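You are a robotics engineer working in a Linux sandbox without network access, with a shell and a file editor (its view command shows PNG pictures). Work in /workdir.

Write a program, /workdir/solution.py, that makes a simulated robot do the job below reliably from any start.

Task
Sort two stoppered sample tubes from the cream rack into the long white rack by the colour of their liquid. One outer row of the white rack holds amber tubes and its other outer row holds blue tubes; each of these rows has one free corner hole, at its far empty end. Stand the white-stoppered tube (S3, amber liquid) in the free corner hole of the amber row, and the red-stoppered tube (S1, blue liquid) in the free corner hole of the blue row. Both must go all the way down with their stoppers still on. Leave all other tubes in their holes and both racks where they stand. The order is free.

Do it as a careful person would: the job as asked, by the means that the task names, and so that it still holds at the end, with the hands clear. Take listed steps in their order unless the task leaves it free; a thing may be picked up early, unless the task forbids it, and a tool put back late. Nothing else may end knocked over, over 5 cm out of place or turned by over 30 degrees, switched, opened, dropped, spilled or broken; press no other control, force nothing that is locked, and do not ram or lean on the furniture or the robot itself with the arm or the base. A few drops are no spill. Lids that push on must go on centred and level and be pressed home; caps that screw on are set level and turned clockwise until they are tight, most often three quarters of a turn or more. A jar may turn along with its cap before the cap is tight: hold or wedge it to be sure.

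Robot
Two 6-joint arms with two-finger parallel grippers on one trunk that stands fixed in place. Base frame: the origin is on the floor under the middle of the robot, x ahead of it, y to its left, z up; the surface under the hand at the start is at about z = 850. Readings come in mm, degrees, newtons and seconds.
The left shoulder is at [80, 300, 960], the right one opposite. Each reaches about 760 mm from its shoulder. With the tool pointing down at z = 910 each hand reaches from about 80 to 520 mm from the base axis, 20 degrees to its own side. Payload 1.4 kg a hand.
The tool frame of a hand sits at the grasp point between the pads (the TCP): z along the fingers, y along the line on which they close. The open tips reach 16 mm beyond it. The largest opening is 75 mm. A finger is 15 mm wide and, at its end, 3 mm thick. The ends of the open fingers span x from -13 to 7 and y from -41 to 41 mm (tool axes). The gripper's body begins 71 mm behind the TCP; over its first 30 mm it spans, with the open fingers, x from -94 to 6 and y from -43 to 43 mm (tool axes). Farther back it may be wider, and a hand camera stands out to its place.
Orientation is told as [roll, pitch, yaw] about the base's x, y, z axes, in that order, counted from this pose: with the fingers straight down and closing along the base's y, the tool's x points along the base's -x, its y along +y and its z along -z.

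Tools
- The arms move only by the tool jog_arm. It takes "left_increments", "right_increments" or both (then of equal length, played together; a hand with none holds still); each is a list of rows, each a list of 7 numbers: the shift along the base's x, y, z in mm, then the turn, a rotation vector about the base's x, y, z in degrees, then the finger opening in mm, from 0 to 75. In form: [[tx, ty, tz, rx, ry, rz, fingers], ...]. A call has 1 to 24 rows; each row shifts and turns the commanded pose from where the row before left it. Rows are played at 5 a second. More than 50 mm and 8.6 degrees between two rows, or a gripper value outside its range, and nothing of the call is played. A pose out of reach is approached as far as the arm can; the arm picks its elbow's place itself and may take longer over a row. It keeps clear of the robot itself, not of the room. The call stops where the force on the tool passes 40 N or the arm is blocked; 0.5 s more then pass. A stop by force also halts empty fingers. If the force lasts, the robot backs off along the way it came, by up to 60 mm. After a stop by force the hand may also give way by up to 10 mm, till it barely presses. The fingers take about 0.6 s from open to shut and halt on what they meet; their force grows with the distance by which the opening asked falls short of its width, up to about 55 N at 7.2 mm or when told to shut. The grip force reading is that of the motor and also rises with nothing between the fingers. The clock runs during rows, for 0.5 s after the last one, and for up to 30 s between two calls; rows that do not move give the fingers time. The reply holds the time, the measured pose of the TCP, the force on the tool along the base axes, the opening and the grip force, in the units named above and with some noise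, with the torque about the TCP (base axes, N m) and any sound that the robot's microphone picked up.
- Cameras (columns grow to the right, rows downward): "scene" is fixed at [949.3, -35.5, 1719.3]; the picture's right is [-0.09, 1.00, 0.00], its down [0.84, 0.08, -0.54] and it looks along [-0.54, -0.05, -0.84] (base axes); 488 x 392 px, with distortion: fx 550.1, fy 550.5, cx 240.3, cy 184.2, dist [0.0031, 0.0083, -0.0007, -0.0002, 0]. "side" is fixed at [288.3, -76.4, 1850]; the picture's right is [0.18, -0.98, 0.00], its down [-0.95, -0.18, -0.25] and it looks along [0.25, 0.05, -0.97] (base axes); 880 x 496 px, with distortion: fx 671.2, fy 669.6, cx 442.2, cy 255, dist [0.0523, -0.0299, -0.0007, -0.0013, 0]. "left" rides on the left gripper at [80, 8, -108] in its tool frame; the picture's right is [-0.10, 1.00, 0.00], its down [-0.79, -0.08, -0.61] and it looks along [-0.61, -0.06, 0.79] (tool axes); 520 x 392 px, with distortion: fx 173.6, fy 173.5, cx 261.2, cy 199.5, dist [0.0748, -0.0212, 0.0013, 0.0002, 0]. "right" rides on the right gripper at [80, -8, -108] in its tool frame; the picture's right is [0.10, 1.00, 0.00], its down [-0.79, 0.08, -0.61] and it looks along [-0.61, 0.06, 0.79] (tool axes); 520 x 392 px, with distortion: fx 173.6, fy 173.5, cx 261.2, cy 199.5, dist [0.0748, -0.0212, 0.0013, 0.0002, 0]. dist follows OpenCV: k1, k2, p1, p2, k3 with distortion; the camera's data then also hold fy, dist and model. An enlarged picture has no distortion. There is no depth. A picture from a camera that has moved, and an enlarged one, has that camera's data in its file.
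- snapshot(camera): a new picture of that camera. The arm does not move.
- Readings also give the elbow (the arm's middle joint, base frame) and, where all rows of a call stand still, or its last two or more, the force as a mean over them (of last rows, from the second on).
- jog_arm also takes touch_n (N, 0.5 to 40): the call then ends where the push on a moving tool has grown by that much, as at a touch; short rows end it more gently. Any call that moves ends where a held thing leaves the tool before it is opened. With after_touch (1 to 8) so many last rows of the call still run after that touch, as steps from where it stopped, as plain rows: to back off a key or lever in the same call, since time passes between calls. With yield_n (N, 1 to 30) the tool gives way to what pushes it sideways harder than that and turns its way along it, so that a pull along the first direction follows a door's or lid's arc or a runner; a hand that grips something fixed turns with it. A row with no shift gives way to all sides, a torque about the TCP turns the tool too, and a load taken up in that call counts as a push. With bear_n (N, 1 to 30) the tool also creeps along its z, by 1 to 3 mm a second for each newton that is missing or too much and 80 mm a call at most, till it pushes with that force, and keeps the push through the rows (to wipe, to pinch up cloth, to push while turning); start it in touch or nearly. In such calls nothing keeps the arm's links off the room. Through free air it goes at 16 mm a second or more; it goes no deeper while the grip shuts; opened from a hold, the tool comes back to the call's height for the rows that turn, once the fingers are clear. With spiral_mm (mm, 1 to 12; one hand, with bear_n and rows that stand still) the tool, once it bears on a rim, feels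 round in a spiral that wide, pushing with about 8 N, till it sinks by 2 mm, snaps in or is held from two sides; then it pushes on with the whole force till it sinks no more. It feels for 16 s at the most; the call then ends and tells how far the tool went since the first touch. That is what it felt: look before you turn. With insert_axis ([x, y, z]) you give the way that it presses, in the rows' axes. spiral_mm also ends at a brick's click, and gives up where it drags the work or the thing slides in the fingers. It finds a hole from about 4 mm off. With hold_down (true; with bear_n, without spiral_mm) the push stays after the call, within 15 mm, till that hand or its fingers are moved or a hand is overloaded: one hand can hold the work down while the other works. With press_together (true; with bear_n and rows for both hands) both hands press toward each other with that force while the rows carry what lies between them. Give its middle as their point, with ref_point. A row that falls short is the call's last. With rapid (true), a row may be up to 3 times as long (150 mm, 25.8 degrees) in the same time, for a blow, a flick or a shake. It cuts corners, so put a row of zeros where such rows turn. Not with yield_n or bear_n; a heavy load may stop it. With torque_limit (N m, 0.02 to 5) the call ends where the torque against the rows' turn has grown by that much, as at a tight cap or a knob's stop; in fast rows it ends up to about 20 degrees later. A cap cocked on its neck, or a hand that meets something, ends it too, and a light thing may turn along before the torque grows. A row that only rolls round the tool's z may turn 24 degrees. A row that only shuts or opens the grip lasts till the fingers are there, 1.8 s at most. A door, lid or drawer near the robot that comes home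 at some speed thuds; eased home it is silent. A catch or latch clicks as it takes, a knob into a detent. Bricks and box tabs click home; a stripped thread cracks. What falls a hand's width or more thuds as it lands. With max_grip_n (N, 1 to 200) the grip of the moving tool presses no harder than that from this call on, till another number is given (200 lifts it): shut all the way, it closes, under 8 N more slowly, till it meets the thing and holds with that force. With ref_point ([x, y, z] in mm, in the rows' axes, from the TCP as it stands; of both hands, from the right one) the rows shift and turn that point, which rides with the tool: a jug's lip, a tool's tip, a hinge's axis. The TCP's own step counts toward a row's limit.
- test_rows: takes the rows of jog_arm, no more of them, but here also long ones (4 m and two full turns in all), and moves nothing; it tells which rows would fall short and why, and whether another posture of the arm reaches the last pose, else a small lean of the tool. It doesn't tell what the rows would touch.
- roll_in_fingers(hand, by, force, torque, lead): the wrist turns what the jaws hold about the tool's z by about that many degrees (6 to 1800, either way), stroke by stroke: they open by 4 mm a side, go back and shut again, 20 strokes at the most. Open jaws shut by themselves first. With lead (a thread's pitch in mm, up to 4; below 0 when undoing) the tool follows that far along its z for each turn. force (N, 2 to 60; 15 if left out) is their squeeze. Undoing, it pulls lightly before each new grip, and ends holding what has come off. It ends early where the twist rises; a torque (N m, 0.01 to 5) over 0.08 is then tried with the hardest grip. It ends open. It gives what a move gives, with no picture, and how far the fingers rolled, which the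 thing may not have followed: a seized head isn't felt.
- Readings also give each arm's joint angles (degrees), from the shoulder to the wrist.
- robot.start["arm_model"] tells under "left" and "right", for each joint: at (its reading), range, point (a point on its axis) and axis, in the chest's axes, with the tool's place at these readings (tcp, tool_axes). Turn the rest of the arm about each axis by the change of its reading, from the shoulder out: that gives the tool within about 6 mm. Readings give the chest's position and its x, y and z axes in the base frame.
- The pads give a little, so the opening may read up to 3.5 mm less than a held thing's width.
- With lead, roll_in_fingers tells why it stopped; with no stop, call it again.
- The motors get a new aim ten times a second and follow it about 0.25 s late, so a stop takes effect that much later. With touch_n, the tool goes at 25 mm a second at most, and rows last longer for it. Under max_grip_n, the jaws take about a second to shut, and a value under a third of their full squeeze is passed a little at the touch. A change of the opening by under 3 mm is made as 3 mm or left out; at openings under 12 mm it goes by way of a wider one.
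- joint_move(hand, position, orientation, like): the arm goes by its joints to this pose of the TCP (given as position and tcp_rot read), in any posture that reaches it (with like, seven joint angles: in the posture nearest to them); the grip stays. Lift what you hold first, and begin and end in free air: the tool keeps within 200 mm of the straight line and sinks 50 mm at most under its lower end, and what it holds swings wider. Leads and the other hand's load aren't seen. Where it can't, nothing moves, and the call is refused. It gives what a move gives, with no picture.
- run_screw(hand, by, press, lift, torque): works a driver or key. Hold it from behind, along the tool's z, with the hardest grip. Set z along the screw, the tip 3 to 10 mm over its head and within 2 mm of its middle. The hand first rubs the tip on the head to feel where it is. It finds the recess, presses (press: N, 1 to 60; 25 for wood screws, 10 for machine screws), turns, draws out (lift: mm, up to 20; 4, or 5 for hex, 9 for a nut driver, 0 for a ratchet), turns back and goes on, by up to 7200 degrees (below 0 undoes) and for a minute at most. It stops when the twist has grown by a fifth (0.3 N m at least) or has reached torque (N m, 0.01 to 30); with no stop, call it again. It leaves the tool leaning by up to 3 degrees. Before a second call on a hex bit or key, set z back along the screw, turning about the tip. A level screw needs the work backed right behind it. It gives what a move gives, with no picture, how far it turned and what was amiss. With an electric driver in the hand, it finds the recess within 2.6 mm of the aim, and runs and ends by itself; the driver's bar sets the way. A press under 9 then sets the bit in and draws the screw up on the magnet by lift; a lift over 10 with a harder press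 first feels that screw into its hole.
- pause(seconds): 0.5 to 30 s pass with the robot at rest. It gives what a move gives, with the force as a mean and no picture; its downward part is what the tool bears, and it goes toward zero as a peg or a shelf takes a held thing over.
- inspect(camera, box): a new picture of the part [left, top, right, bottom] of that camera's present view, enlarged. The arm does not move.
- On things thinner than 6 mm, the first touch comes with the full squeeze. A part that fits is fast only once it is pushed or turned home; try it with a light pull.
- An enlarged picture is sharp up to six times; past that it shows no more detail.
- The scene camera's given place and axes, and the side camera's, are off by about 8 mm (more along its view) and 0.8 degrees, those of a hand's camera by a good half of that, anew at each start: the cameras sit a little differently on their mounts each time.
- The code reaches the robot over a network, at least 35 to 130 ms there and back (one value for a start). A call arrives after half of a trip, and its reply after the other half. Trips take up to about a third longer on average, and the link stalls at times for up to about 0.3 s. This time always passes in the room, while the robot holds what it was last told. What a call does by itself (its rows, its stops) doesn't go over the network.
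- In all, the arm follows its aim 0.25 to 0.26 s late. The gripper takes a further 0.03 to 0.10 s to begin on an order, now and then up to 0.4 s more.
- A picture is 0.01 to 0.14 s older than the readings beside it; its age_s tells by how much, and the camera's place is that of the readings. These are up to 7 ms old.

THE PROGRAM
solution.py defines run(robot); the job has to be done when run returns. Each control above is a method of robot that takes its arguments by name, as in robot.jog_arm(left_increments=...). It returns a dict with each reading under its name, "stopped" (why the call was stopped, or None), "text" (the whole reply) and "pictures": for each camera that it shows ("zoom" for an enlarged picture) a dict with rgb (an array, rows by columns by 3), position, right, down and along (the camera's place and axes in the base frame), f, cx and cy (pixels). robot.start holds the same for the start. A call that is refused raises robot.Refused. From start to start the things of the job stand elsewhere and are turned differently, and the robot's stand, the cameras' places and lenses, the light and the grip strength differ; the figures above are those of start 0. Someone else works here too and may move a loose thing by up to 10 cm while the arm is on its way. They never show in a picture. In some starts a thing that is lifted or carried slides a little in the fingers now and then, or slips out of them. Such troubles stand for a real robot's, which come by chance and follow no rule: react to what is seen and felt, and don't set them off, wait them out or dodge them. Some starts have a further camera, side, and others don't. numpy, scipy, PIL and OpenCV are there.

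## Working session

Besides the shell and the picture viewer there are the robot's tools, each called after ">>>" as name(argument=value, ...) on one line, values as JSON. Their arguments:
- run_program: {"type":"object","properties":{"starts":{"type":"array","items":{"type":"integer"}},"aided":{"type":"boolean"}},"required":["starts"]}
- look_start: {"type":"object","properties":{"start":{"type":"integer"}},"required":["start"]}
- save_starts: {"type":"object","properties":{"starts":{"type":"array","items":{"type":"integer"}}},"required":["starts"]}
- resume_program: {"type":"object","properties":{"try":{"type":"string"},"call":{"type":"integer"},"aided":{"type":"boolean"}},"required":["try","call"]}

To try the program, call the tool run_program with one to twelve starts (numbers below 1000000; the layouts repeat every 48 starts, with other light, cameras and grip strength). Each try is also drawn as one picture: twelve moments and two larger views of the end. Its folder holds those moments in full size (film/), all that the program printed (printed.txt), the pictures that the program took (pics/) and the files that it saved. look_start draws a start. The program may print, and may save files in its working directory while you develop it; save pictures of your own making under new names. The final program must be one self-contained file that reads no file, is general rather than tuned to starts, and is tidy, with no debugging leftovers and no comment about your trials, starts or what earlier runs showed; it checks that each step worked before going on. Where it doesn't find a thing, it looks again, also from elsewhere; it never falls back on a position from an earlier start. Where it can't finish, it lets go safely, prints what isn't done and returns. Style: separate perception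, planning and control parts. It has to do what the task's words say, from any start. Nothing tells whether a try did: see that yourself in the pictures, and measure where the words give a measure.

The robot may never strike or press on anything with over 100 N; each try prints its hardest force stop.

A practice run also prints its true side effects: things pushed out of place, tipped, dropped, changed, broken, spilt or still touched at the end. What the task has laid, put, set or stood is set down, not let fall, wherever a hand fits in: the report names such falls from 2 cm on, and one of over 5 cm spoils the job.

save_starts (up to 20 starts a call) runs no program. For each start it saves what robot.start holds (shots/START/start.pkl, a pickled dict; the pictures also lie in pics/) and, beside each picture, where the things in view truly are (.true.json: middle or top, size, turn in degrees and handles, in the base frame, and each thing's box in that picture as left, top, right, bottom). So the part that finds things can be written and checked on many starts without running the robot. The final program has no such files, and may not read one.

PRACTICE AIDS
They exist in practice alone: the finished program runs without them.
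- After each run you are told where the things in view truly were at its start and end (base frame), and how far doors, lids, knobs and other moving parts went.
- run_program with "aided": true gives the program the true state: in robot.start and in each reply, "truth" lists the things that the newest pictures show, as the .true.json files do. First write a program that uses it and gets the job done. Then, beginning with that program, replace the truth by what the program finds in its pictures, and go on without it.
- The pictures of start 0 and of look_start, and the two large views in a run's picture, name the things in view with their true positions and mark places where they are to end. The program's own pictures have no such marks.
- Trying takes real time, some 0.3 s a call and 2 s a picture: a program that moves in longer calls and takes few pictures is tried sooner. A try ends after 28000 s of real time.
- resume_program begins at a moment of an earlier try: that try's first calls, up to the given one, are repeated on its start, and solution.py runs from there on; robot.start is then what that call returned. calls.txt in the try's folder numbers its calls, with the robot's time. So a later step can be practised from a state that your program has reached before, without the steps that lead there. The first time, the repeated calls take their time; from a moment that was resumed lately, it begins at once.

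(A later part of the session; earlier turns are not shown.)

```bash
cd /workdir && cat src/h_skills.py
```

```text
def pick(hand, stance, slot, colour):
    """Takes a tube by its glass, just under the stopper."""
    def goal(height):
        bottom = slot_point(hand.places, slot, slot.rack.seat + height)
        return grip_pose(hand.chain, bottom, stance.pitch, stance.aside)

    def settle(height, sideways, upward, gain):
        for _ in range(8):
            error = difference(goal(height), hand.tool())[:3]
            if np.hypot(*error[:2]) < sideways and abs(error[2]) < upward:
                return
            hand.ease(gain * error, pace=4.0)
            hand.locate(slot.rack)
        if np.linalg.norm(error) > 2 * np.hypot(sideways, upward):
            raise Trouble("the hand doesn't come to rest at the tube")

    hand.opening = 44.0
    hand.go(hand.as_read(dipped(goal(72), stance.pitch - 66)))
    hand.locate(slot.rack)
    hand.approach(goal(52))
    hand.locate(slot.rack)
    settle(48, 3.0, 8.0, 0.9)
    hand.opening = PICK_OPENING
    for height in (32, 16, 6):
        hand.approach(goal(height))
        hand.locate(slot.rack)
    lower = 0.0
    for attempt, least in enumerate(LEAST_SQUEEZES, 1):
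        settle(-lower, 1.4, 1.8, 0.75)
        hand.grip()
        if GLASS_WIDTHS[0] < hand.width < GLASS_WIDTHS[1] and least < hand.squeeze < MOST_SQUEEZE:
            break
        if hand.width > GLASS_WIDTHS[1] and hand.squeeze > LEAST_SQUEEZES[-1]:  # the pads are on the stopper
            lower = 4.0
        hand.set_opening(PICK_OPENING - 1.2 * attempt % 3)      # how hard the jaws land depends on where they start
        hand.locate(slot.rack)
    else:
        raise Trouble("the fingers don't close lightly on the glass")
    hand.track(slot.rack)
    hand.colour = colour
    hand.held = inverse(hand.tool()) @ frame(None, slot_point(hand.places, slot, slot.rack.seat))


def beyond(error, slack):
    """What is left of an error that is worth correcting."""
    return error * np.clip(np.linalg.norm(error) / slack - 0.5, 0, 1)


class Pilot:
    """Steers a held tube along the axis of a slot, in small steps and by sight.

    In a hole the tube gives way by pivoting in the fingers, so it is steered as it would lie if it were free.
    """

    def __init__(self, hand, slot, watcher=None, aside=0.0):
        self.hand, self.slot, self.rack, self.watcher, self.aside = hand, slot, slot.rack, watcher, aside
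        self.free_axis = hand.held[:3, 2]
        self.misses = 0

    def height(self):
        """Of the tube's bottom over the table."""
        return self.hand.tube_in(self.rack)[2, 3]

    def lowest(self):
        """The least height at which the hand still fits in."""
        return self.rack.seat + release_height(self.hand, self.slot, self.hand.held, self.aside)

    def misalignment(self):
        """The tube's point at the rack's plates (on the tool), its offset from the hole's axis, and the lean."""
        hand, rack = self.hand, self.rack
        plate = rack.top if self.height() > rack.guide + 12 else rack.guide
        point = apply(hand.held, PAD_LEVEL * UP) + (max(plate - self.height(), LEDGE) - PAD_LEVEL) * self.free_axis
        tool = hand.tool_in(rack)
        return point, apply(tool, point)[:2] - self.slot.hole, np.cross(UP, tool[:3, :3] @ self.free_axis)

    def observe(self):
        if not self.hand.holding():
            raise Trouble("the tube has left the fingers")
        sees_rack = self.hand.track(self.rack, FAIR_FIT if self.watcher else WEAK_FIT)
        if self.watcher:
            measure = self.hand.cross_check if sees_rack else self.hand.triangulate
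            self.misses = 0 if measure(self.watcher) else self.misses + 1
            if self.misses > 2 or (self.misses and self.height() > self.rack.top - LEDGE - 2):
                raise Trouble("the tube isn't made out at its hole")
        if self.height() > self.rack.top:
            self.free_axis = self.hand.held[:3, 2]

    def step(self, rise, aim=(0, 0), gain=1.0, pace=CREEP_PACE):
        """One slow step along the axis, which also takes out a part of the misalignment."""
        point, offset, lean = self.misalignment()
        to_base = self.hand.places[self.rack][:3, :3]
        shift = to_base @ np.r_[0.7 * gain * beyond(aim - offset, 0.4), rise]
        spin = -0.5 * gain * to_base @ beyond(lean, 0.005)
        self.hand.ease(shift, spin, apply(self.hand.tool(), point), pace, np.linalg.norm(offset) < 4, LEAST_SPARE)
        self.observe()

    def draw_out(self, step, pace=CREEP_PACE):
        """Eases the tube up till it is clear of the hole."""
        for _ in range(30):
            if self.height() > self.rack.top + 4:
                return
            self.step(step, pace=pace)
        raise Trouble("the tube doesn't come out of its hole")

    def hover(self):
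        """Eases the tube down to the hole's mouth."""
        self.observe()
        for _ in range(16):
            gap, off = self.height() - self.rack.top, np.linalg.norm(self.misalignment()[1])
            if gap < 3.5 and off < 1.5:
                return
            self.step(-0.3 * (gap - 6) if gap < 10 and off > 1.5 else -min(0.4 * gap + 0.5, 6))
        raise Trouble("the tube doesn't come to rest over its hole")

    def descend(self, centre, plate=-np.inf):
        """Eases the tube's ledge past a plate, or else the tube as far down as the hand fits; False if it sticks."""
        lag = waited = catches = 0      # how far the command has gone on without the tube; steps spent on centring it
        for _ in range(45):
            height, offset = self.height(), self.misalignment()[1]
            gap, end = height + LEDGE - plate, max(plate - LEDGE - 3.8, self.lowest())
            if height < end + 2.0:
                return True
            if lag > (5.5 if gap < 1.5 else 9):
                if gap > 1.5 or catches == 6:
                    break
                centre.note(offset, WALL_PLAY, BOTTOM_PLAY)
                rise, waited, catches = lag + 3.0, 0, catches + 1
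            elif -0.5 < gap < 4 and lag < 1.5 and waited < 2 and np.linalg.norm(centre.aim() - offset) > 0.7:
                rise, waited = 0.0, waited + 1
            else:
                rise = -min(np.clip(gap / 2.2, 2.2, 6), 0.6 * (height - end) + 0.8)
            self.step(rise, centre.aim(), gain=float(lag < 1.5))
            lag = 0 if height - self.height() > 0.8 or rise > 0 else lag - rise
        return False

    def insert(self):
        """Eases the tube from the hole's mouth through both plates; False if it sticks on the way."""
        centre = HoleCentre()
        for plate in (self.rack.top, self.rack.guide):
            if not self.descend(centre, plate):
                return False
            centre = HoleCentre(centre.aim())
        with contextlib.suppress(Trouble):      # from here on the plates guide it to its seat
            self.descend(centre)
        return True


def swing(hand, rack, pitch):
    """Pivots the held tube between the pads, by easing its bottom onto the table, to stand upright at this pitch."""
    hand.travel(plan_swing(hand, rack))
    for _ in range(30):
        left = pitch - pitch_of(hand.held)
        if left < 1.0 or hand.pose[2, 3] < hand.places[rack][2, 3] + 20:
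            break
        across = hand.tool()[:3, :3] @ unit(np.cross((0, 1, 0), hand.held[:3, 2]))
        hand.ease(min(1.3 * left, 6.0) * across, pace=1.5)
        hand.measure_tube()
    hand.rise(20.0)
    hand.measure_tube()


def align(hand, watcher, aside):
    """Brings the held tube upright over a hole, by way of a pose from which the camera sees more of the rack."""
    def goal(height):
        return carry_pose(hand.chain, slot_point(hand.places, slot, slot.rack.top + height), hand.held, aside)

    slot = watcher.slot
    hand.go(hand.as_read(dipped(goal(62), max(pitch_of(hand.held) - 62, 12), 55.0)))
    hand.locate(slot.rack)
    hand.measure_tube()
    for height in (50, 36, 24):
        hand.approach(goal(height))
        try:
            hand.locate(slot.rack, least=GOOD_FIT)
        except Trouble:     # the rack lies under the camera's view
            if not hand.triangulate(watcher, height / 8):
                raise


def place(hand, other, slot):
    """Stands the held tube in a slot, with the other hand watching, and backs away."""
    hand.look_at(slot)
    hand.measure_tube(afresh=True)
    watcher = Watcher(other, hand, slot)
    stance = plan_placing(hand, slot)
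    for _ in range(3):
        if stance.pitch > pitch_of(hand.held) + 3:
            watcher.go_to(inner=False)
            swing(hand, slot.rack, stance.pitch)
            hand.look_at(slot)
        align(hand, watcher, stance.aside)
        better = plan_placing(hand, slot)       # only here does it show how far the arm truly reaches
        if better.pitch < pitch_of(hand.held) + 3:
            break
        stance = better
    else:
        raise Trouble(f"the {hand.side} hand doesn't reach the hole")
    pilot = Pilot(hand, slot, watcher, stance.aside)
    for _ in range(3):
        pilot.hover()
        if pilot.insert():
            break
        pilot.draw_out(6.0)
        pilot.step(12.0, pace=3.0)
    else:
        raise Trouble("the tube sticks in its hole")
    hand.set_opening(RELEASE_OPENING)
    hand.colour = hand.held = None
    hand.rise(45.0)
    watcher.go_to(inner=False)
```

```bash
cd /workdir && cat src/i_job.py; cat dbg.py
```

```text
# ----------------------------------------------------------------------------- the job

NAMES = {BLUE: "S1 (blue, red stopper)", AMBER: "S3 (amber, white stopper)"}
ATTEMPTS = 5


class Job:
    def __init__(self, robot):
        self.robot = robot
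        self.hands = [Hand(robot, side) for side in ("left", "right")]
        self.cream, self.white = cream_rack(), white_rack()
        self.rows_read = False
        self.sources = {}   # the cream rack's hole of each sample
        self.done = set()

    def goal(self, colour):
        return Slot(self.white, self.white.goals[colour])

    def nearest_hand(self, rack, point=(0, 0)):
        return min(self.hands, key=lambda hand: np.linalg.norm(apply(hand.places[rack], (*point, 0)) - hand.chain.base))

    def other_hand(self, hand):
        return self.hands[hand is self.hands[0]]

    def park(self, hand):
        yaw = 40.0 if hand.side == "left" else -10.0
        hand.travel(frame(tool_rotation(65, yaw), hand.chain.base + turn(np.radians(yaw) * UP) @ (420, 0, TRAVEL_Z + 10)))

    def get_ready(self):
        """Lifts the hands off the table and finds how their cameras sit."""
        for hand in self.hands:
            hand.go(frame(None, 30 * UP) @ hand.command, frame(tool_rotation(25, 0), hand.command[:3, 3] + 140 * UP))
            for pitch, yaw in ((80, 0), (92, 0), (80, 15), (80, -15), (65, 0)):
                hand.go(frame(tool_rotation(pitch, yaw), hand.chain.base + (470, 0, TRAVEL_Z + 10)))
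                if hand.calibrate():
                    break

    def survey(self):
        """Finds both racks with the fixed cameras."""
        for hand in self.hands:
            self.park(hand)
        cameras = [name for name in ("side", "scene") if name in self.robot.start["pictures"]]
        for rack, models in ((self.cream, [self.cream]), (self.white, [white_rack(), white_rack(mirrored=True)])):
            place = find_rack(self.robot, cameras, models)
            if place is None:
                raise Trouble(f"the {rack.name} rack isn't seen")
            for hand in self.hands:
                hand.places[rack] = same_way_round(place, hand.places.get(rack, place))

    def read_rows(self):
        """Sees from near by which row of the white rack holds which colour, and at which end."""
        hand = self.nearest_hand(self.white)
        place = hand.places[self.white]
        hand.travel(look_pose(hand.chain, apply(place, 80 * UP), 300.0, 33.0))
        models = [white_rack(), white_rack(mirrored=True)]
        _, rack, pose = best_model(hand.snapshot(), models, inverse(hand.camera()) @ place, 0.2)
        score, rack, pose = best_model(hand.zoom(apply(pose, rack.corners)), models, pose, 0.02)
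        if score < GOOD_FIT:
            raise Trouble("the white rack's rows aren't made out")
        hand.note(rack, pose)
        self.other_hand(hand).places[rack] = same_way_round(place, hand.places[rack])
        for each in self.hands:
            del each.places[self.white]
        self.white, self.rows_read = rack, True
        self.park(hand)

    def find_samples(self):
        """Sees from two sides what stands in the cream rack."""
        hand = self.nearest_hand(self.cream)
        self.park(self.other_hand(hand))
        tubes, samples = read_rack([hand.look_at(Slot(self.cream, (0, 0)), aside) for aside in (14, -14)], self.cream)
        self.cream.tubes = {hole: self.cream.seat + TUBE_LENGTH + STOPPER_HEIGHT * (hole in samples.values())
                            for hole in tubes}
        self.sources = {colour: Slot(self.cream, hole) for colour, hole in samples.items()}

    def fetch(self, colour):
        """Takes a sample out of the cream rack, with the hand that suits it; returns that hand."""
        source, target = self.sources[colour], self.goal(colour)
        plan = min((plan_transfer(hand, source, target) for hand in self.hands), key=lambda plan: plan.cost)
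        hand = plan.hand
        self.park(self.other_hand(hand))
        hand.look_at(source)
        plan = plan_transfer(hand, source, target)
        if plan.cost == np.inf:
            raise Trouble("neither hand reaches both holes")
        pick(hand, plan.stance, source, colour)
        del source.rack.tubes[source.hole]
        Pilot(hand, source).draw_out(11.0, pace=2.5)
        return hand

    def is_home(self, hand, colour):
        """Whether a sample is seen all the way down in its hole, with its stopper on."""
        goal = self.goal(colour)
        for aside in (0, 15):
            hand.look_at(goal, aside)
            tube = hand.find_standing(goal, colour)
            if tube is not None and abs(tube[2, 3] - goal.rack.seat) < 2.5:
                goal.rack.tubes[goal.hole] = goal.rack.seat + TUBE_LENGTH + STOPPER_HEIGHT
                return True
        return False

    def finish(self, hand):
        """Delivers the sample that a hand holds, and checks on it."""
        colour = hand.colour
        place(hand, self.other_hand(hand), self.goal(colour))
        if not self.is_home(hand, colour):
            raise Trouble(f"{NAMES[colour]} isn't seen all the way down in its hole")
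        self.done.add(colour)

    def work(self):
        """Looks at how things stand, and does what is left to do."""
        self.survey()
        if not self.rows_read:
            self.read_rows()
        for hand in self.hands:
            if hand.holding():
                self.finish(hand)
        self.find_samples()
        for colour in NAMES:
            if colour in self.done:
                continue
            goal = self.goal(colour)
            if colour in self.sources:
                self.finish(self.fetch(colour))
            elif self.is_home(self.nearest_hand(goal.rack, goal.hole), colour):
                self.done.add(colour)
        if len(self.done) < len(NAMES):
            raise Trouble("a sample isn't seen in either rack")

    def back_off(self):
        """Takes both hands up out of the racks after something went wrong."""
        for hand in self.hands:
            if hand.opening == 0 and not hand.holding():
                hand.colour = hand.held = None
                hand.set_opening(RELEASE_OPENING)
            for slot in (self.goal(hand.colour), self.sources.get(hand.colour)) if hand.holding() else ():
                if slot and np.linalg.norm(Pilot(hand, slot).misalignment()[1]) < 8.0:
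                    with contextlib.suppress(Trouble):
                        Pilot(hand, slot).draw_out(6.0)
            if hand.pose[2, 3] < TABLE_Z + 200:
                hand.rise(TABLE_Z + 210 - hand.pose[2, 3])

    def run(self):
        self.get_ready()
        for _ in range(ATTEMPTS):
            try:
                self.work()
                break
            except (Trouble, self.robot.Refused) as trouble:
                print(trouble)
                self.back_off()
        for hand in self.hands:
            self.park(hand)
        for colour, name in NAMES.items():
            print(name, "is in its hole" if colour in self.done else "is NOT in its hole")


def run(robot):
    Job(robot).run()


# ---- development logging
import pickle,time,traceback,functools
np.set_printoptions(precision=1,suppress=True,linewidth=200)
LOG=open('log.txt','w'); T0=time.time(); DATA=[]; CALLS=[0]; LAST={}
import re
def log(*a): print(f'[{CALLS[0]}]',re.sub(r' +',' ',' '.join(map(str,a))).replace('[ ','[').replace(' ]',']'),file=LOG,flush=True)
def wrap(owner,name,after):
    old=getattr(owner,name) if isinstance(owner,type) else globals()[name]
    @functools.wraps(old)
    def new(*a,**k):
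        r=old(*a,**k); after(r,*a,**k); return r
    setattr(owner,name,new) if isinstance(owner,type) else globals().__setitem__(name,new)
def announce(name):
    old=globals()[name]
    def new(*a,**k):
        log('>>',name); CUR['slot']=next((x for x in a if isinstance(x,Slot)),CUR['slot']); r=old(*a,**k); log('<<',name,r); return r
    globals()[name]=new
CUR={'slot':None}; BAD=[]
for n in ('pick','align','place','swing'): announce(n)
for n in ('hover','descend','draw_out'): wrap(Pilot,n,lambda r,*a,n=n,**k:log('<<',n,r))
wrap(None,'fit_rack',lambda r,*a,**k:LAST.setdefault('s',[]).append(round(float(r[1]),2)))
wrap(None,'follow_rack',lambda r,*a,**k:LAST.setdefault('f',[]).append(int(100*r[1])))
def state(h):
    s=CUR['slot']; o=''
    if s:
        if h.held is None:
            T=h.tool(); e=apply(T,GRIP_POINT)-slot_point(h.places,s,s.rack.seat); o=f'grip pt {turn(-np.radians(h.chain.bearing(T[:3,3]))*UP)@e} pitch {np.degrees(np.arccos(-T[2,2])):.1f}'
        else:
            T=inverse(h.places[s.rack])@h.tool()@h.held; o=f'tip {T[:3,3]-np.r_[s.hole,s.rack.top]} lean {np.degrees(T[:2,2])}'
    return o+f' lead {difference(h.command,h.pose)[:3]} w {h.width} spare {h.chain.spare_reach(h.command):.0f}'
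wrap(Hand,'locate',lambda r,h,rack,wide=False,least=0:(LAST.pop('s',None) if LAST.get('post') else log(h.side[0],rack.name,LAST.pop('s',None),state(h),(f'place {h.places[rack][:3,3]} tilt {np.degrees(turn_vector(h.tilt))}' if wide else ''))))
_fa=Pilot.step
def _step(p,rise,aim=(0,0),gain=1.0,pace=CREEP_PACE):
    h,slot=p.hand,p.slot; p0=h.pose[2,3]; LAST.pop('f',None); _fa(p,rise,aim,gain,pace)
    _,o,l=p.misalignment(); T=h.tube_in(slot.rack)
    log('M' if slot.rack.name=='white' else 'C',f'{rise:.1f}','g' if gain else '-',f'dz {h.pose[2,3]-p0:.1f} z {T[2,3]-slot.rack.top:.1f}','off',o,'g',apply(T,72*UP)[:2]-slot.hole,'tip',T[:2,3]-slot.hole,'aim',np.array(aim),'in',inverse(h.held)[:3,3],f'sp {h.chain.spare_reach(h.pose):.0f}',LAST.get('tf'),np.array(LAST.pop('f',[])))
Pilot.step=_step
wrap(TubeFit,'best',lambda r,f:LAST.update(tf=np.array(r[1])*100//1))
wrap(TubeFit,'best',lambda r,f:log('  tube',100*np.array(r[1])//1,round(r[2],2),'moved tip',apply(inverse(f.pivot)@r[0],0*UP)-apply(inverse(f.pivot)@f.start,0*UP),'top',apply(inverse(f.pivot)@r[0],100*UP)-apply(inverse(f.pivot)@f.start,100*UP)))
wrap(Hand,'calibrate',lambda r,h:log('mount',h.side,r,h.mount[:3,3]))
wrap(Arm,'grip',lambda r,h:log('GRIP',h.width,h.squeeze))
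wrap(None,'search_rack',lambda r,robot,cam,whole,models:log('search',cam,models[0].name,LAST.pop('s',None),None if r[1] is None else ((whole.pose@r[2])[:3,3],np.degrees(turn_vector((whole.pose@r[2])[:3,:3])))))
wrap(None,'best_model',lambda r,*a:log('models',LAST.pop('s',None)))
wrap(None,'read_rack',lambda r,*a:log('contents',np.array(r[0]).tolist(),{k:np.array(v).tolist() for k,v in r[1].items()}))
wrap(Hand,'find_standing',lambda r,h,s,c:log('standing',None if r is None else r[:3,3]-np.r_[s.hole,s.rack.seat]))
_he=hole_evidence; EV=[]
def hole_evidence(*a):
    r=_he(*a); EV.append(r)
    if len(EV)==12: log('glass',[round(float(e[0]),2) for e in EV]); EV.clear()
    return r
wrap(None,'plan_transfer',lambda r,h,*a:log('plan',h.side,f'{r.cost:.0f}',r.stance[1:]))
wrap(None,'plan_placing',lambda r,h,s:log('placing',h.side,f'{r.cost:.0f} p{r.pitch:.0f} a{r.aside} now {pitch_of(h.held):.0f} spare',round(h.chain.spare_reach(h.unlevelled(carry_pose(h.chain,slot_point(h.places,s,109),swung(h.held,r.pitch),r.aside)))),'rel',round(release_height(h,s,swung(h.held,r.pitch),r.aside))))
wrap(Hand,'measure_tube',lambda r,h,afresh=False:log('held',f'{pitch_of(h.held):.1f}',inverse(h.held)[:3,3],'z',round(h.pose[2,3]),h.width,h.squeeze))
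wrap(Trouble,'__init__',lambda r,s,*a:log('TROUBLE',*a,LAST.pop('s',None)))
_tr=Hand.triangulate
def _tri(h,w,doubt=1.2):
    a=h.tube_in(w.slot.rack); LAST['post']=1
    try: r=_tr(h,w,doubt)
    finally: LAST['post']=0
    b=h.tube_in(w.slot.rack); log('  tri',r,'pad moved',apply(b,80*UP)-apply(a,80*UP),'lean',np.degrees(b[:2,2]-a[:2,2]),f'pitch {pitch_of(h.held):.1f}',(state(h) if doubt>2 else '')); return r
Hand.triangulate=_tri
class Proxy:
    def __init__(s,robot): s._r=robot; s.start=robot.start; s.Refused=robot.Refused
    def __getattr__(s,n):
        def call(**k):
            if len(BAD)>1 or CALLS[0]>900: raise SystemError('blow-up?')
            CALLS[0]+=1; t=time.time(); r=getattr(s._r,n)(**k)
            LAST.update({h:r.get(h+'_wrist_force') for h in ('left','right')}); LAST['truth']=r.get('truth')
            if n=='jog_arm' and time.time()-t>20+4*len(k.get('left_increments') or k.get('right_increments'))*.2: log('SLOW',time.time()-t); BAD.append(1)
            if r.get('stopped'): log('STOPPED',r['stopped'])
            for line in r['text'].splitlines():
                if any(w in line for w in ('sound','thud','click','heard','short')): log('TEXT',line[:200])
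            return r
        return call
_run=run
def run(robot):
    try: _run(Proxy(robot))
    except Exception: log(traceback.format_exc()[-700:]); print(traceback.format_exc()[-120:])
    log('real',round(time.time()-T0))
```

```bash
cd /workdir && cat src/b_models.py src/e_planner.py src/f_control.py
```

```text
# ----------------------------------------------------------------------------- object models

TABLE_Z = 850.0
TUBE_RADIUS, TUBE_LENGTH = 6.0, 100.0
STOPPER_RADIUS, STOPPER_HEIGHT = 7.0, 11.0
LEDGE = 5.6     # over its round bottom a tube's wall begins with a step, which can catch on a hole's rim
WALL_PLAY, BOTTOM_PLAY = 0.9, 1.45      # how far off a hole's middle the wall, and the bottom, can be in it
TUBE_ENDS = np.outer((-8, 118), UP)      # a little beyond a stoppered tube, in its own frame
FILL_HEIGHT = 80.0      # of the open tubes, which are clear above it
FINGER_EDGE, FINGER_REACH = 7.0, 16.0       # a fingertip's corner, along the tool's x and z
BLUE, AMBER, RED = range(3)


def line_samples(a, b, spacing=4.0):
    """Points on a straight edge, each followed by the edge's direction."""
    a, b = np.array(a, float), np.array(b, float)
    count = max(2, round(np.linalg.norm(b - a) / spacing))
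    points = a + np.outer((np.arange(count) + 0.5) / count, b - a)
    return np.c_[points, np.tile(unit(b - a), (count, 1))]


def ring_samples(x, y, z, radius, count=12):
    """Points on a level circle, each followed by its tangent."""
    angle = (np.arange(count) + 0.5) * 2 * np.pi / count
    cos, sin, zero = np.cos(angle), np.sin(angle), np.zeros(count)
    return np.c_[x + radius * cos, y + radius * sin, zero + z, -sin, cos, zero]


class Rack:
    """A rack in its own frame: origin on the table under its middle, y along its rows."""

    def __init__(self, name, rows, columns, pitch, hole_radius, plates, shelves, half_width, ends, guide, seat):
        self.name, self.pitch = name, np.array(pitch)
        self.top, self.guide, self.seat = plates[0][1], guide, seat     # where a tube's bottom meets each plate
        grid = np.stack(np.meshgrid(np.arange(rows) - (rows - 1) / 2,
                                    np.arange(columns) - (columns - 1) / 2, indexing="ij"), -1)
        self.holes = grid * self.pitch
        inner, outer, end_width, end_height = ends
        self.size = np.array([end_width, outer, end_height])
        self.boxes, rims, outline = [], [], []
        for low, high in plates:
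            rims += [ring_samples(x, y, high, hole_radius) for x, y in self.holes.reshape(-1, 2)]
        for low, high in plates + shelves:
            self.boxes.append(((-half_width, -inner, low), (half_width, inner, high)))
            for x, z in itertools.product((-half_width, half_width), (low, high)):
                outline.append(line_samples((x, 2 - inner, z), (x, inner - 2, z)))
        for side in (-1, 1):
            near, far = sorted((side * inner, side * outer))
            self.boxes.append(((-end_width, near, 0), (end_width, far, end_height)))
            for y in (near, far):
                outline.append(line_samples((3 - end_width, y, end_height), (end_width - 3, y, end_height)))
                outline += [line_samples((x, y, 4), (x, y, end_height - 3)) for x in (-end_width, end_width)]
            outline.append(line_samples((3 - end_width, side * inner, self.top),
                                        (end_width - 3, side * inner, self.top)))
        self.edges = np.vstack(rims + outline)
        self.is_rim = np.arange(len(self.edges)) < sum(map(len, rims))
        self.corners = np.array(list(itertools.product(*zip(self.size * (-1, -1, 0), self.size))))
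        self.blocks = [((0, 0), (end_width, inner), self.top)]      # (middle, half size, top) of its solid parts
        self.blocks += [((0, side * (inner + outer) / 2), (end_width, (outer - inner) / 2), end_height)
                        for side in (-1, 1)]
        self.tubes = {}     # hole: top of the tube that stands in it
        self.marks = np.zeros((0, 5))   # (x, y, z, colour, weight): where a colour should or shouldn't show

    def hidden(self, points, eye, by_tubes=True):
        """Which points the rack's own parts hide from an eye (all in the rack's frame)."""
        ray = eye - points
        ray[np.abs(ray) < 1e-6] = 1e-6
        hidden = np.zeros(len(points), bool)
        for low, high in self.boxes:
            a, b = (np.add(low, 0.15) - points) / ray, (np.subtract(high, 0.15) - points) / ray
            enter, leave = np.minimum(a, b).max(1), np.maximum(a, b).min(1)
            hidden |= (enter < leave) & (leave > 0)
        for hole, top in self.tubes.items() if by_tubes else []:
            opaque = top if top > self.seat + TUBE_LENGTH else self.seat + FILL_HEIGHT
            hidden |= behind_tube(points, eye, hole, self.seat, opaque, TUBE_RADIUS + 0.4)
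        return hidden


def behind_tube(points, eye, axis, low, high, radius):
    """Which points an upright cylinder hides from an eye."""
    ray, offset = eye - points, points[:, :2] - axis
    flat = (ray[:, :2] ** 2).sum(1) + 1e-9
    nearest = -(offset * ray[:, :2]).sum(1) / flat
    depth = radius ** 2 - ((offset + nearest[:, None] * ray[:, :2]) ** 2).sum(1)
    half = np.sqrt(np.maximum(depth, 0) / flat)
    a, b = (np.array([[low], [high]]) - points[:, 2]) / (ray[:, 2] + 1e-9)
    enter = np.maximum(np.maximum(nearest - half, np.minimum(a, b)), 0)
    return (depth > 0) & (enter < np.minimum(nearest + half, np.maximum(a, b)))


def cream_rack():
    return Rack("cream", 2, 6, (26.0, 26.0), 6.8, plates=[(57.0, 60.0), (22.0, 25.0)], shelves=[(1.4, 4.4)],
                half_width=32.0, ends=(80.5, 84.0, 32.4, 61.7), guide=25.0, seat=5.0)


def white_rack(mirrored=False):
    """The white rack, amber tubes in its +x row; mirrored tells at which end they stand."""
    rack = Rack("white", 4, 15, (21.5, 15.13), 6.7, plates=[(91.5, 103.0), (57.5, 69.1)],
                shelves=[(26.6, 36.2), (3.0, 15.2)], half_width=41.8, ends=(117.7, 124.7, 42.0, 115.0),
                guide=69.1, seat=37.0)
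    rack.blocks += [((0, side * 134), (24, 10), 111.0) for side in (-1, 1)]     # a handle, at either end
    marks, rack.goals = [], {}
    for colour, row, count in ((AMBER, rack.holes[-1, ::-1], 8), (BLUE, rack.holes[0], 7)):
        row = row * (1, -1 if mirrored else 1)
        rack.goals[colour] = tuple(row[-1])
        rack.tubes.update({(x, y): rack.seat + TUBE_LENGTH for x, y in row[:count]})
        for index, (x, y) in enumerate(row[:-1]):
            marks += [(x, y, z, colour, 1 if index < count else -1) for z in (45, 74, 81, 105, 109)]
    rack.marks = np.array(marks, float)
    return rack


def tube_edges(eye):
    """The edges that a stoppered tube shows to an eye, in its own frame: z along it from its bottom."""
    front = unit(eye * (1, 1, 0))
    side = np.cross(UP, front)
    edges = []
    for radius, low, high, spacing in ((5.2, 8, 51, 2.5), (6.0, 6, 71, 5.0), (5.05, 95.5, 98.5, 1.0),
                                       (STOPPER_RADIUS, 101, 110, 1.5)):
        edges += [line_samples(x * side + low * UP, x * side + high * UP, spacing) for x in (-radius, radius)]
    for radius, z in ((5.2, 9.5), (5.2, 52.5), (6.05, 72.0), (6.05, 86.0), (4.1, 92.3), (6.7, 100.3), (6.5, 111.0)):
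        ring = ring_samples(0, 0, z, radius, 28)
        far_side = (z > 110 and eye[2] > z) or (90 < z < 95 and eye[2] < z)
        edges.append(ring[ring[:, :3] @ front * (-1 if far_side else 1) > 0.6 * radius])
    down = np.cross(side, unit(eye - TUBE_RADIUS * UP))
    angle = np.linspace(-1.2, 1.2, 13)[:, None]
    for radius in (TUBE_RADIUS, 5.15):
        edges.append(np.c_[TUBE_RADIUS * UP + radius * (np.cos(angle) * down + np.sin(angle) * side),
                           np.cos(angle) * side - np.sin(angle) * down])
    return np.vstack(edges)


def liquid_marks(eye):
    """Points (x, y, z, weight) where the liquid's colour should, or shouldn't, show to an eye."""
    front = unit(eye * (1, 1, 0))
    side = np.cross(UP, front)
    marks = [(*(x * side + z * UP), weight) for z in range(18, 48, 3)
             for x, weight in ((-7, -1), (-4, 1), (0, 1), (4, 1), (7, -1))]
    marks += [(*(5 * front + x * side + z * UP), weight) for x in (-2, 0, 2)
              for z, weight in ((6, -1), (8, -1), (16, 1), (48, 1), (50, 1), (62, -1))]
    return np.array(marks)


def finger_size(z):
    """A finger's thickness, and the x of its back, at a place along the tool's z."""
    return np.interp(-z, (-16, 8, 45, 71), (3, 8, 27, 30)), 0.93 * z - 21


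def behind_fingers(points, eye, opening):
    """Which points the fingers hide from an eye (all in the tool's frame)."""
    x, y, z = np.moveaxis(points[:, None] + np.arange(1.0, 50.0)[:, None] * unit(eye - points)[:, None], -1, 0)
    thickness, back = finger_size(z)
    depth = np.abs(y) - opening / 2
    return ((z < FINGER_REACH) & (x > back) & (x < FINGER_EDGE) & (depth > 0.5) & (depth < thickness)).any(1)


def gripper_points(opening, camera_y):
    """Points (tool frame) on those sides of the gripper that come near things, each with a margin to keep."""
    points = []
    for z, side in itertools.product(np.arange(FINGER_REACH, -72, -4), (-1, 1)):
        thickness, back = finger_size(z)
        points += [(FINGER_EDGE, side * (opening / 2 + y), z, 0) for y in np.linspace(0, thickness, 5)]
        points += [(x, side * (opening / 2 + thickness), z, 0) for x in np.arange(0, back, -6)[:6]]
    points += [(x, y, z, 2) for x, y in [(7, y) for y in range(-45, 46, 6)] + [(-10, -45), (-10, 45)]
               for z in range(-71, -102, -6)]
    points += [(x, camera_y * x / 85, -120, 9) for x in range(0, 80, 6)]
    points += [(x, camera_y + y, z, 5) for x, y, z in itertools.product((72, 86, 100), (-11, 0, 11), (-107, -120, -133))]
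    return np.array(points, float)


Slot = namedtuple("Slot", "rack hole")
Stance = namedtuple("Stance", "cost pitch aside")       # of a hand at an upright tube, in degrees
Plan = namedtuple("Plan", "cost hand stance")
PITCHES = range(64, 102, 2)
SWING_COST = 14.0       # of pivoting a tube in the fingers, against the other costs of a stance


def slot_point(places, slot, height):
    """The point on a hole's axis at this height over the table."""
    return apply(places[slot.rack], (*slot.hole, height))


def grip_height(pitch):
    """How far over a tube's bottom the fingers take it, so that they hold the glass and not the stopper."""
    sin, cos = np.sin(np.radians(pitch)), np.cos(np.radians(pitch))
    return TUBE_LENGTH - max(24.0 / sin, 16.5 / (sin - cos))


def grip_pose(chain, bottom, pitch, aside):
    """The tool's pose at an upright tube; aside (degrees) turns it out of the arm's plane."""
    rotation = tool_rotation(pitch, chain.bearing(bottom) + aside)
    return frame(rotation, bottom + grip_height(pitch) * UP - rotation @ GRIP_POINT)


def pitch_of(held):
    """The pitch (degrees) at which a hand holds a tube upright; held is the tube's pose on the tool."""
    return np.degrees(np.arctan2(-held[0, 2], -held[2, 2]))


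def swung(held, pitch):
    """A held tube's pose after it has pivoted between the pads, to stand upright at this pitch."""
    return nudge(np.radians([0, 0, 0, 0, pitch - pitch_of(held), 0]), apply(held, PAD_LEVEL * UP)) @ held


def carry_pose(chain, bottom, held, aside):
    """The tool's pose that holds a tube upright with its bottom there."""
    rotation = tool_rotation(pitch_of(held), chain.bearing(bottom) + aside)
    rotation = turn_onto(rotation @ held[:3, 2], UP) @ rotation
    return frame(rotation, bottom - rotation @ held[:3, 3])


def dipped(pose, dip, back=0.0):
    """A pose drawn back and tipped down by dip (degrees), so that the hand's camera sees more of what lies below."""
    behind = unit(pose[:3, 2] * (-1, -1, 0))
    return nudge(np.r_[back * behind, np.radians(max(dip, 0)) * np.cross(behind, UP)], pose[:3, 3]) @ pose


def look_pose(chain, point, distance, dip, aside=0.0):
    """A pose from which the hand's camera looks down at a point; dip and aside are in degrees."""
    yaw = chain.bearing(point) + aside
    sight = tool_rotation(90 - dip, yaw)[:, 2]
    rotation = tool_rotation(78 - dip, yaw)
    return chain.within_reach(frame(rotation, point - distance * sight - rotation @ (80, 0, -108)))


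def plan_post(chain, point, asides, heading):
    """A pose for a look at a point, from a little above it and clear of another hand that points at it along heading.

    It takes the first of the asides (degrees, toward the other arm) that will do, and gets as near as the arm reaches.
    """
    side = np.sign(chain.base[1])
    for aside in asides:
        for distance in range(350, 620, 15):
            pose = look_pose(chain, point, distance, np.degrees(np.arcsin(135 / distance)), aside * side)
            gap = side * np.cross(unit(heading * (1, 1, 0)), pose[:3, 3] - point)[2]
            if chain.spare_reach(pose) > 21 and (gap > 135 or distance > 420):
                break
        if gap > 135 and chain.can_take(pose):
            break
    return pose


def clearance(pose, shape, places, own, table=True):
    """The room (mm) that is left round the gripper beyond its margins; own is the slot that it works at."""
    def gap(sideways, upward):
        return np.where((sideways > 0) & (upward > 0), np.hypot(sideways, upward), np.maximum(sideways, upward))

    gaps = []
    for rack, place in places.items():
        points = apply(inverse(place) @ pose, shape[:, :3])
        if table:
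            gaps.append(points[:, 2] - 4.0)
        for middle, half, top in rack.blocks:
            gaps.append(gap((np.abs(points[:, :2] - middle) - half).max(1), points[:, 2] - top) - 6.5)
        for hole, top in rack.tubes.items():
            if (rack, hole) != own:
                gaps.append(gap(np.hypot(*(points[:, :2] - hole).T) - STOPPER_RADIUS, points[:, 2] - top) - 6.0)
    return (np.min(gaps, 0) - shape[:, 3]).min()


def release_height(hand, slot, held, aside):
    """How near to its seat a tube can be lowered before the gripper would touch something."""
    shape = gripper_points(RELEASE_OPENING, hand.camera_y)
    seated = carry_pose(hand.chain, slot_point(hand.places, slot, slot.rack.seat), held, aside)
    height = 0.0
    while height < 60 and (room := clearance(frame(None, height * UP) @ seated, shape, hand.places, slot)) < -0.2:
        height += max(-room, 1.0)
    return height


def strain(hand, pose):
    """The cost of working this near the end of an arm's reach."""
    spare = hand.chain.spare_reach(hand.unlevelled(pose))
    return np.maximum(np.subtract((40, 22, 10), spare), 0) ** 2 @ (0.012, 0.1, 0.4) if spare > -25 else np.inf


def best_stance(hand, pitch, cost_and_pose):
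    """The cheapest stance at this pitch that the joints' ranges allow."""
    options = [(*cost_and_pose(aside), aside) for aside in range(-24, 25, 8)]
    for cost, pose, aside in sorted(options, key=lambda option: option[0]):
        if cost < np.inf and hand.chain.can_take(pose):
            return Stance(cost, pitch, aside)
    return Stance(np.inf, pitch, 0)


def pick_stance(hand, slot, pitch):
    def cost_and_pose(aside):
        pose = grip_pose(hand.chain, slot_point(hand.places, slot, slot.rack.seat), pitch, aside)
        room = clearance(pose, shape, hand.places, slot)
        cost = strain(hand, frame(None, 55 * UP) @ pose) + 0.3 * max(5 - room, 0) ** 2 + 0.01 * aside ** 2
        return cost if room > -5 else np.inf, pose

    shape = gripper_points(PICK_OPENING, hand.camera_y)
    return best_stance(hand, pitch, cost_and_pose)


def place_stance(hand, slot, held):
    def cost_and_pose(aside):
        pose = carry_pose(hand.chain, slot_point(hand.places, slot, slot.rack.top + 6), held, aside)
        cost = strain(hand, pose) + 0.015 * aside ** 2 + 0.04 * (pitch_of(held) - 60) ** 2
        height = release_height(hand, slot, held, aside) if cost < np.inf else np.inf
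        return cost + 1.7 * max(height - 12, 0) if height < MOST_DROP else np.inf, pose

    return best_stance(hand, pitch_of(held), cost_and_pose)


def plan_placing(hand, slot):
    """The best stance to stand the held tube in a slot; its pitch may call for pivoting the tube first."""
    stances = [place_stance(hand, slot, hand.held)]
    if stances[0].cost > SWING_COST:
        for pitch in PITCHES:
            if pitch > stances[0].pitch + 3:
                stance = place_stance(hand, slot, swung(hand.held, pitch))
                stances.append(stance._replace(cost=stance.cost + SWING_COST))
    return min(stances)


def plan_transfer(hand, source, target):
    """The best stance for this hand to pick a tube with, if it is to go to another slot."""
    bottom = slot_point(hand.places, source, source.rack.seat)
    picks = [pick_stance(hand, source, pitch) for pitch in PITCHES]
    places = [place_stance(hand, target, inverse(grip_pose(hand.chain, bottom, pitch, 0)) @ frame(None, bottom))
              for pitch in PITCHES]
    return min((Plan(pick.cost + place.cost + SWING_COST * (later > 0), hand, pick)
                for index, pick in enumerate(picks) for later, place in enumerate(places[index:])),
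               key=lambda plan: plan.cost)


def plan_swing(hand, near):
    """A pose that holds the tube aslant, its bottom over a free spot of the table between the robot and a rack."""
    def option(spot):
        rotation = tool_rotation(max(pitch_of(hand.held) - 50, 30), hand.chain.bearing(spot))
        pose = frame(rotation, spot - rotation @ hand.held[:3, 3])
        path = [frame(None, (TRAVEL_Z - pose[2, 3]) * UP) @ pose, pose, pose @ frame(None, 50 * UP)]
        room = min(clearance(each, shape, hand.places, None, table=False) for each in path[1:])
        return all(map(hand.chain.can_take, path)), min(room, hand.chain.spare_reach(path[-1]), 40.0), pose

    shape = gripper_points(PICK_OPENING, hand.camera_y)
    x, y, z = hand.places[near][:3, 3]
    start_x = hand.chain.tool[0, 3]     # the hand starts over the table
    spots = itertools.product(np.linspace(x - 160, start_x + 30, 5), y + np.array([0, -60, 60, -120, 120]), [z + 25])
    return max(map(option, np.array(list(spots))), key=lambda entry: entry[:2])[-1]


# ----------------------------------------------------------------------------- control

GRIP_LIMIT = 7.9        # N; a light grip lets a tube pivot in the fingers before it can drag a rack
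LEAST_SQUEEZES, MOST_SQUEEZE = (6.5,) * 4 + (5.0,) * 4 + (3.0,) * 4, 12.0     # grip readings to accept, grip by grip
GLASS_WIDTHS = (9.0, 12.4)      # what the opening reads when the pads are on a tube's glass
CREEP_PACE = 0.8        # mm a row
JOINT_PLAY = np.radians([0.2, 0.76, 0.27, 0.24, 0.25, 0.25])    # how far friction lets each joint trail its aim


class Trouble(Exception):
    """A step didn't work out."""


class Arm:
    """Drives one arm. Its poses are as the motors read them."""

    def __init__(self, robot, side):
        self.robot, self.side = robot, side
        self.chain = Chain(robot.start, side)
        self.read(robot.start)
        self.slack = np.zeros(6)    # how far each joint's aim lies ahead of it
        self.opening = 75.0

    def read(self, reply):
        roll, pitch, yaw = reply[self.side + "_tcp_rot"]
        self.pose = frame(tool_rotation(-pitch, yaw, roll), reply[self.side + "_position"])
        self.joints = np.radians(reply[self.side + "_joint angles"])[self.chain.used]
        self.width, self.squeeze = reply[self.side + "_gripper_width"], reply[self.side + "_finger_force"]

    @property
    def command(self):
        return self.chain.pose(self.joints + self.slack)

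    def play(self, commands, **options):
        """Commands these poses one after the other and reads where the arm got to."""
        steps = [difference(b, a) for a, b in zip([self.command, *commands], commands)]
        rows = [[*map(float, step[:3]), *map(float, np.degrees(step[3:])), float(self.opening)] for step in steps]
        for first in range(0, len(rows), 24):
            reply = self.robot.jog_arm(**{self.side + "_increments": rows[first:first + 24]}, **options)
            self.read(reply)
            if reply["stopped"]:
                self.slack = np.zeros(6)
                raise Trouble(f"the {self.side} arm was stopped: {reply['stopped']}")
            if "out of reach" in reply["text"]:     # the rest of the rows wasn't played
                return

    def go(self, *poses, pace=25.0):
        """Commands a path through these poses, in rows of at most pace mm."""
        path = [step for a, b in zip([self.command, *poses], poses) for step in self.chain.sweep(a, b, pace)]
        aim, slack = self.joints + self.slack, self.slack
        for pose in path:
            last, aim = aim, self.chain.solve(pose, aim)[0]
            slack = np.clip(slack + aim - last, -JOINT_PLAY, JOINT_PLAY)
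        self.play(path + path[-1:] * 3)
        self.slack = slack

    def ease(self, shift, spin=(0, 0, 0), about=None, pace=CREEP_PACE, by_wrist=False, spare=10.0):
        """Shifts the tool and turns it about a point, taking up each joint's play before that joint is to move."""
        def goal(part):
            return self.chain.within_reach(nudge(np.r_[shift, spin] * part, centre) @ start, spare)

        start = self.chain.pose(self.joints)
        centre = start[:3, 3] + (0 if about is None else about - self.pose[:3, 3])
        end = self.chain.solve(goal(1.0), self.joints, by_wrist)[0]
        length = max(np.linalg.norm(shift), 150 * np.linalg.norm(spin), 150 * np.abs(end - self.joints).max(), 1.0)
        count, path = int(np.ceil(length / pace)), [self.joints]
        for part in np.arange(1, count + 1) / count:
            path.append(self.chain.solve(goal(part), path[-1], by_wrist)[0])
        leads = JOINT_PLAY * np.clip(np.diff(path, axis=0) * count / np.radians(0.05), -1, 1)
        aims = [self.joints + (self.slack + leads[0]) / 2, self.joints + leads[0], *(path[1:] + leads)]
        self.play([self.chain.pose(aim) for aim in aims], yield_n=30)
        way = np.sign(leads[-1])
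        followed = (self.joints - path[0]) * way > np.radians(0.15)
        self.slack = np.where(followed, way * JOINT_PLAY, np.clip(aims[-1] - self.joints, -JOINT_PLAY, JOINT_PLAY))
        if by_wrist:    # an idle joint that creeps is being drawn by its aim
            self.slack[0] *= -0.7

    def rise(self, height):
        """Lifts the hand straight up, and slowly, since a soft arm dips as it starts on a quick move."""
        self.ease(height * UP, pace=2.5)

    def set_opening(self, opening):
        self.opening = opening
        self.play([self.command] * 2)

    def grip(self):
        self.opening = 0.0
        self.play([self.command] * 9, max_grip_n=GRIP_LIMIT)

    def holding(self):
        return self.opening == 0 and self.width > GLASS_WIDTHS[0]
```

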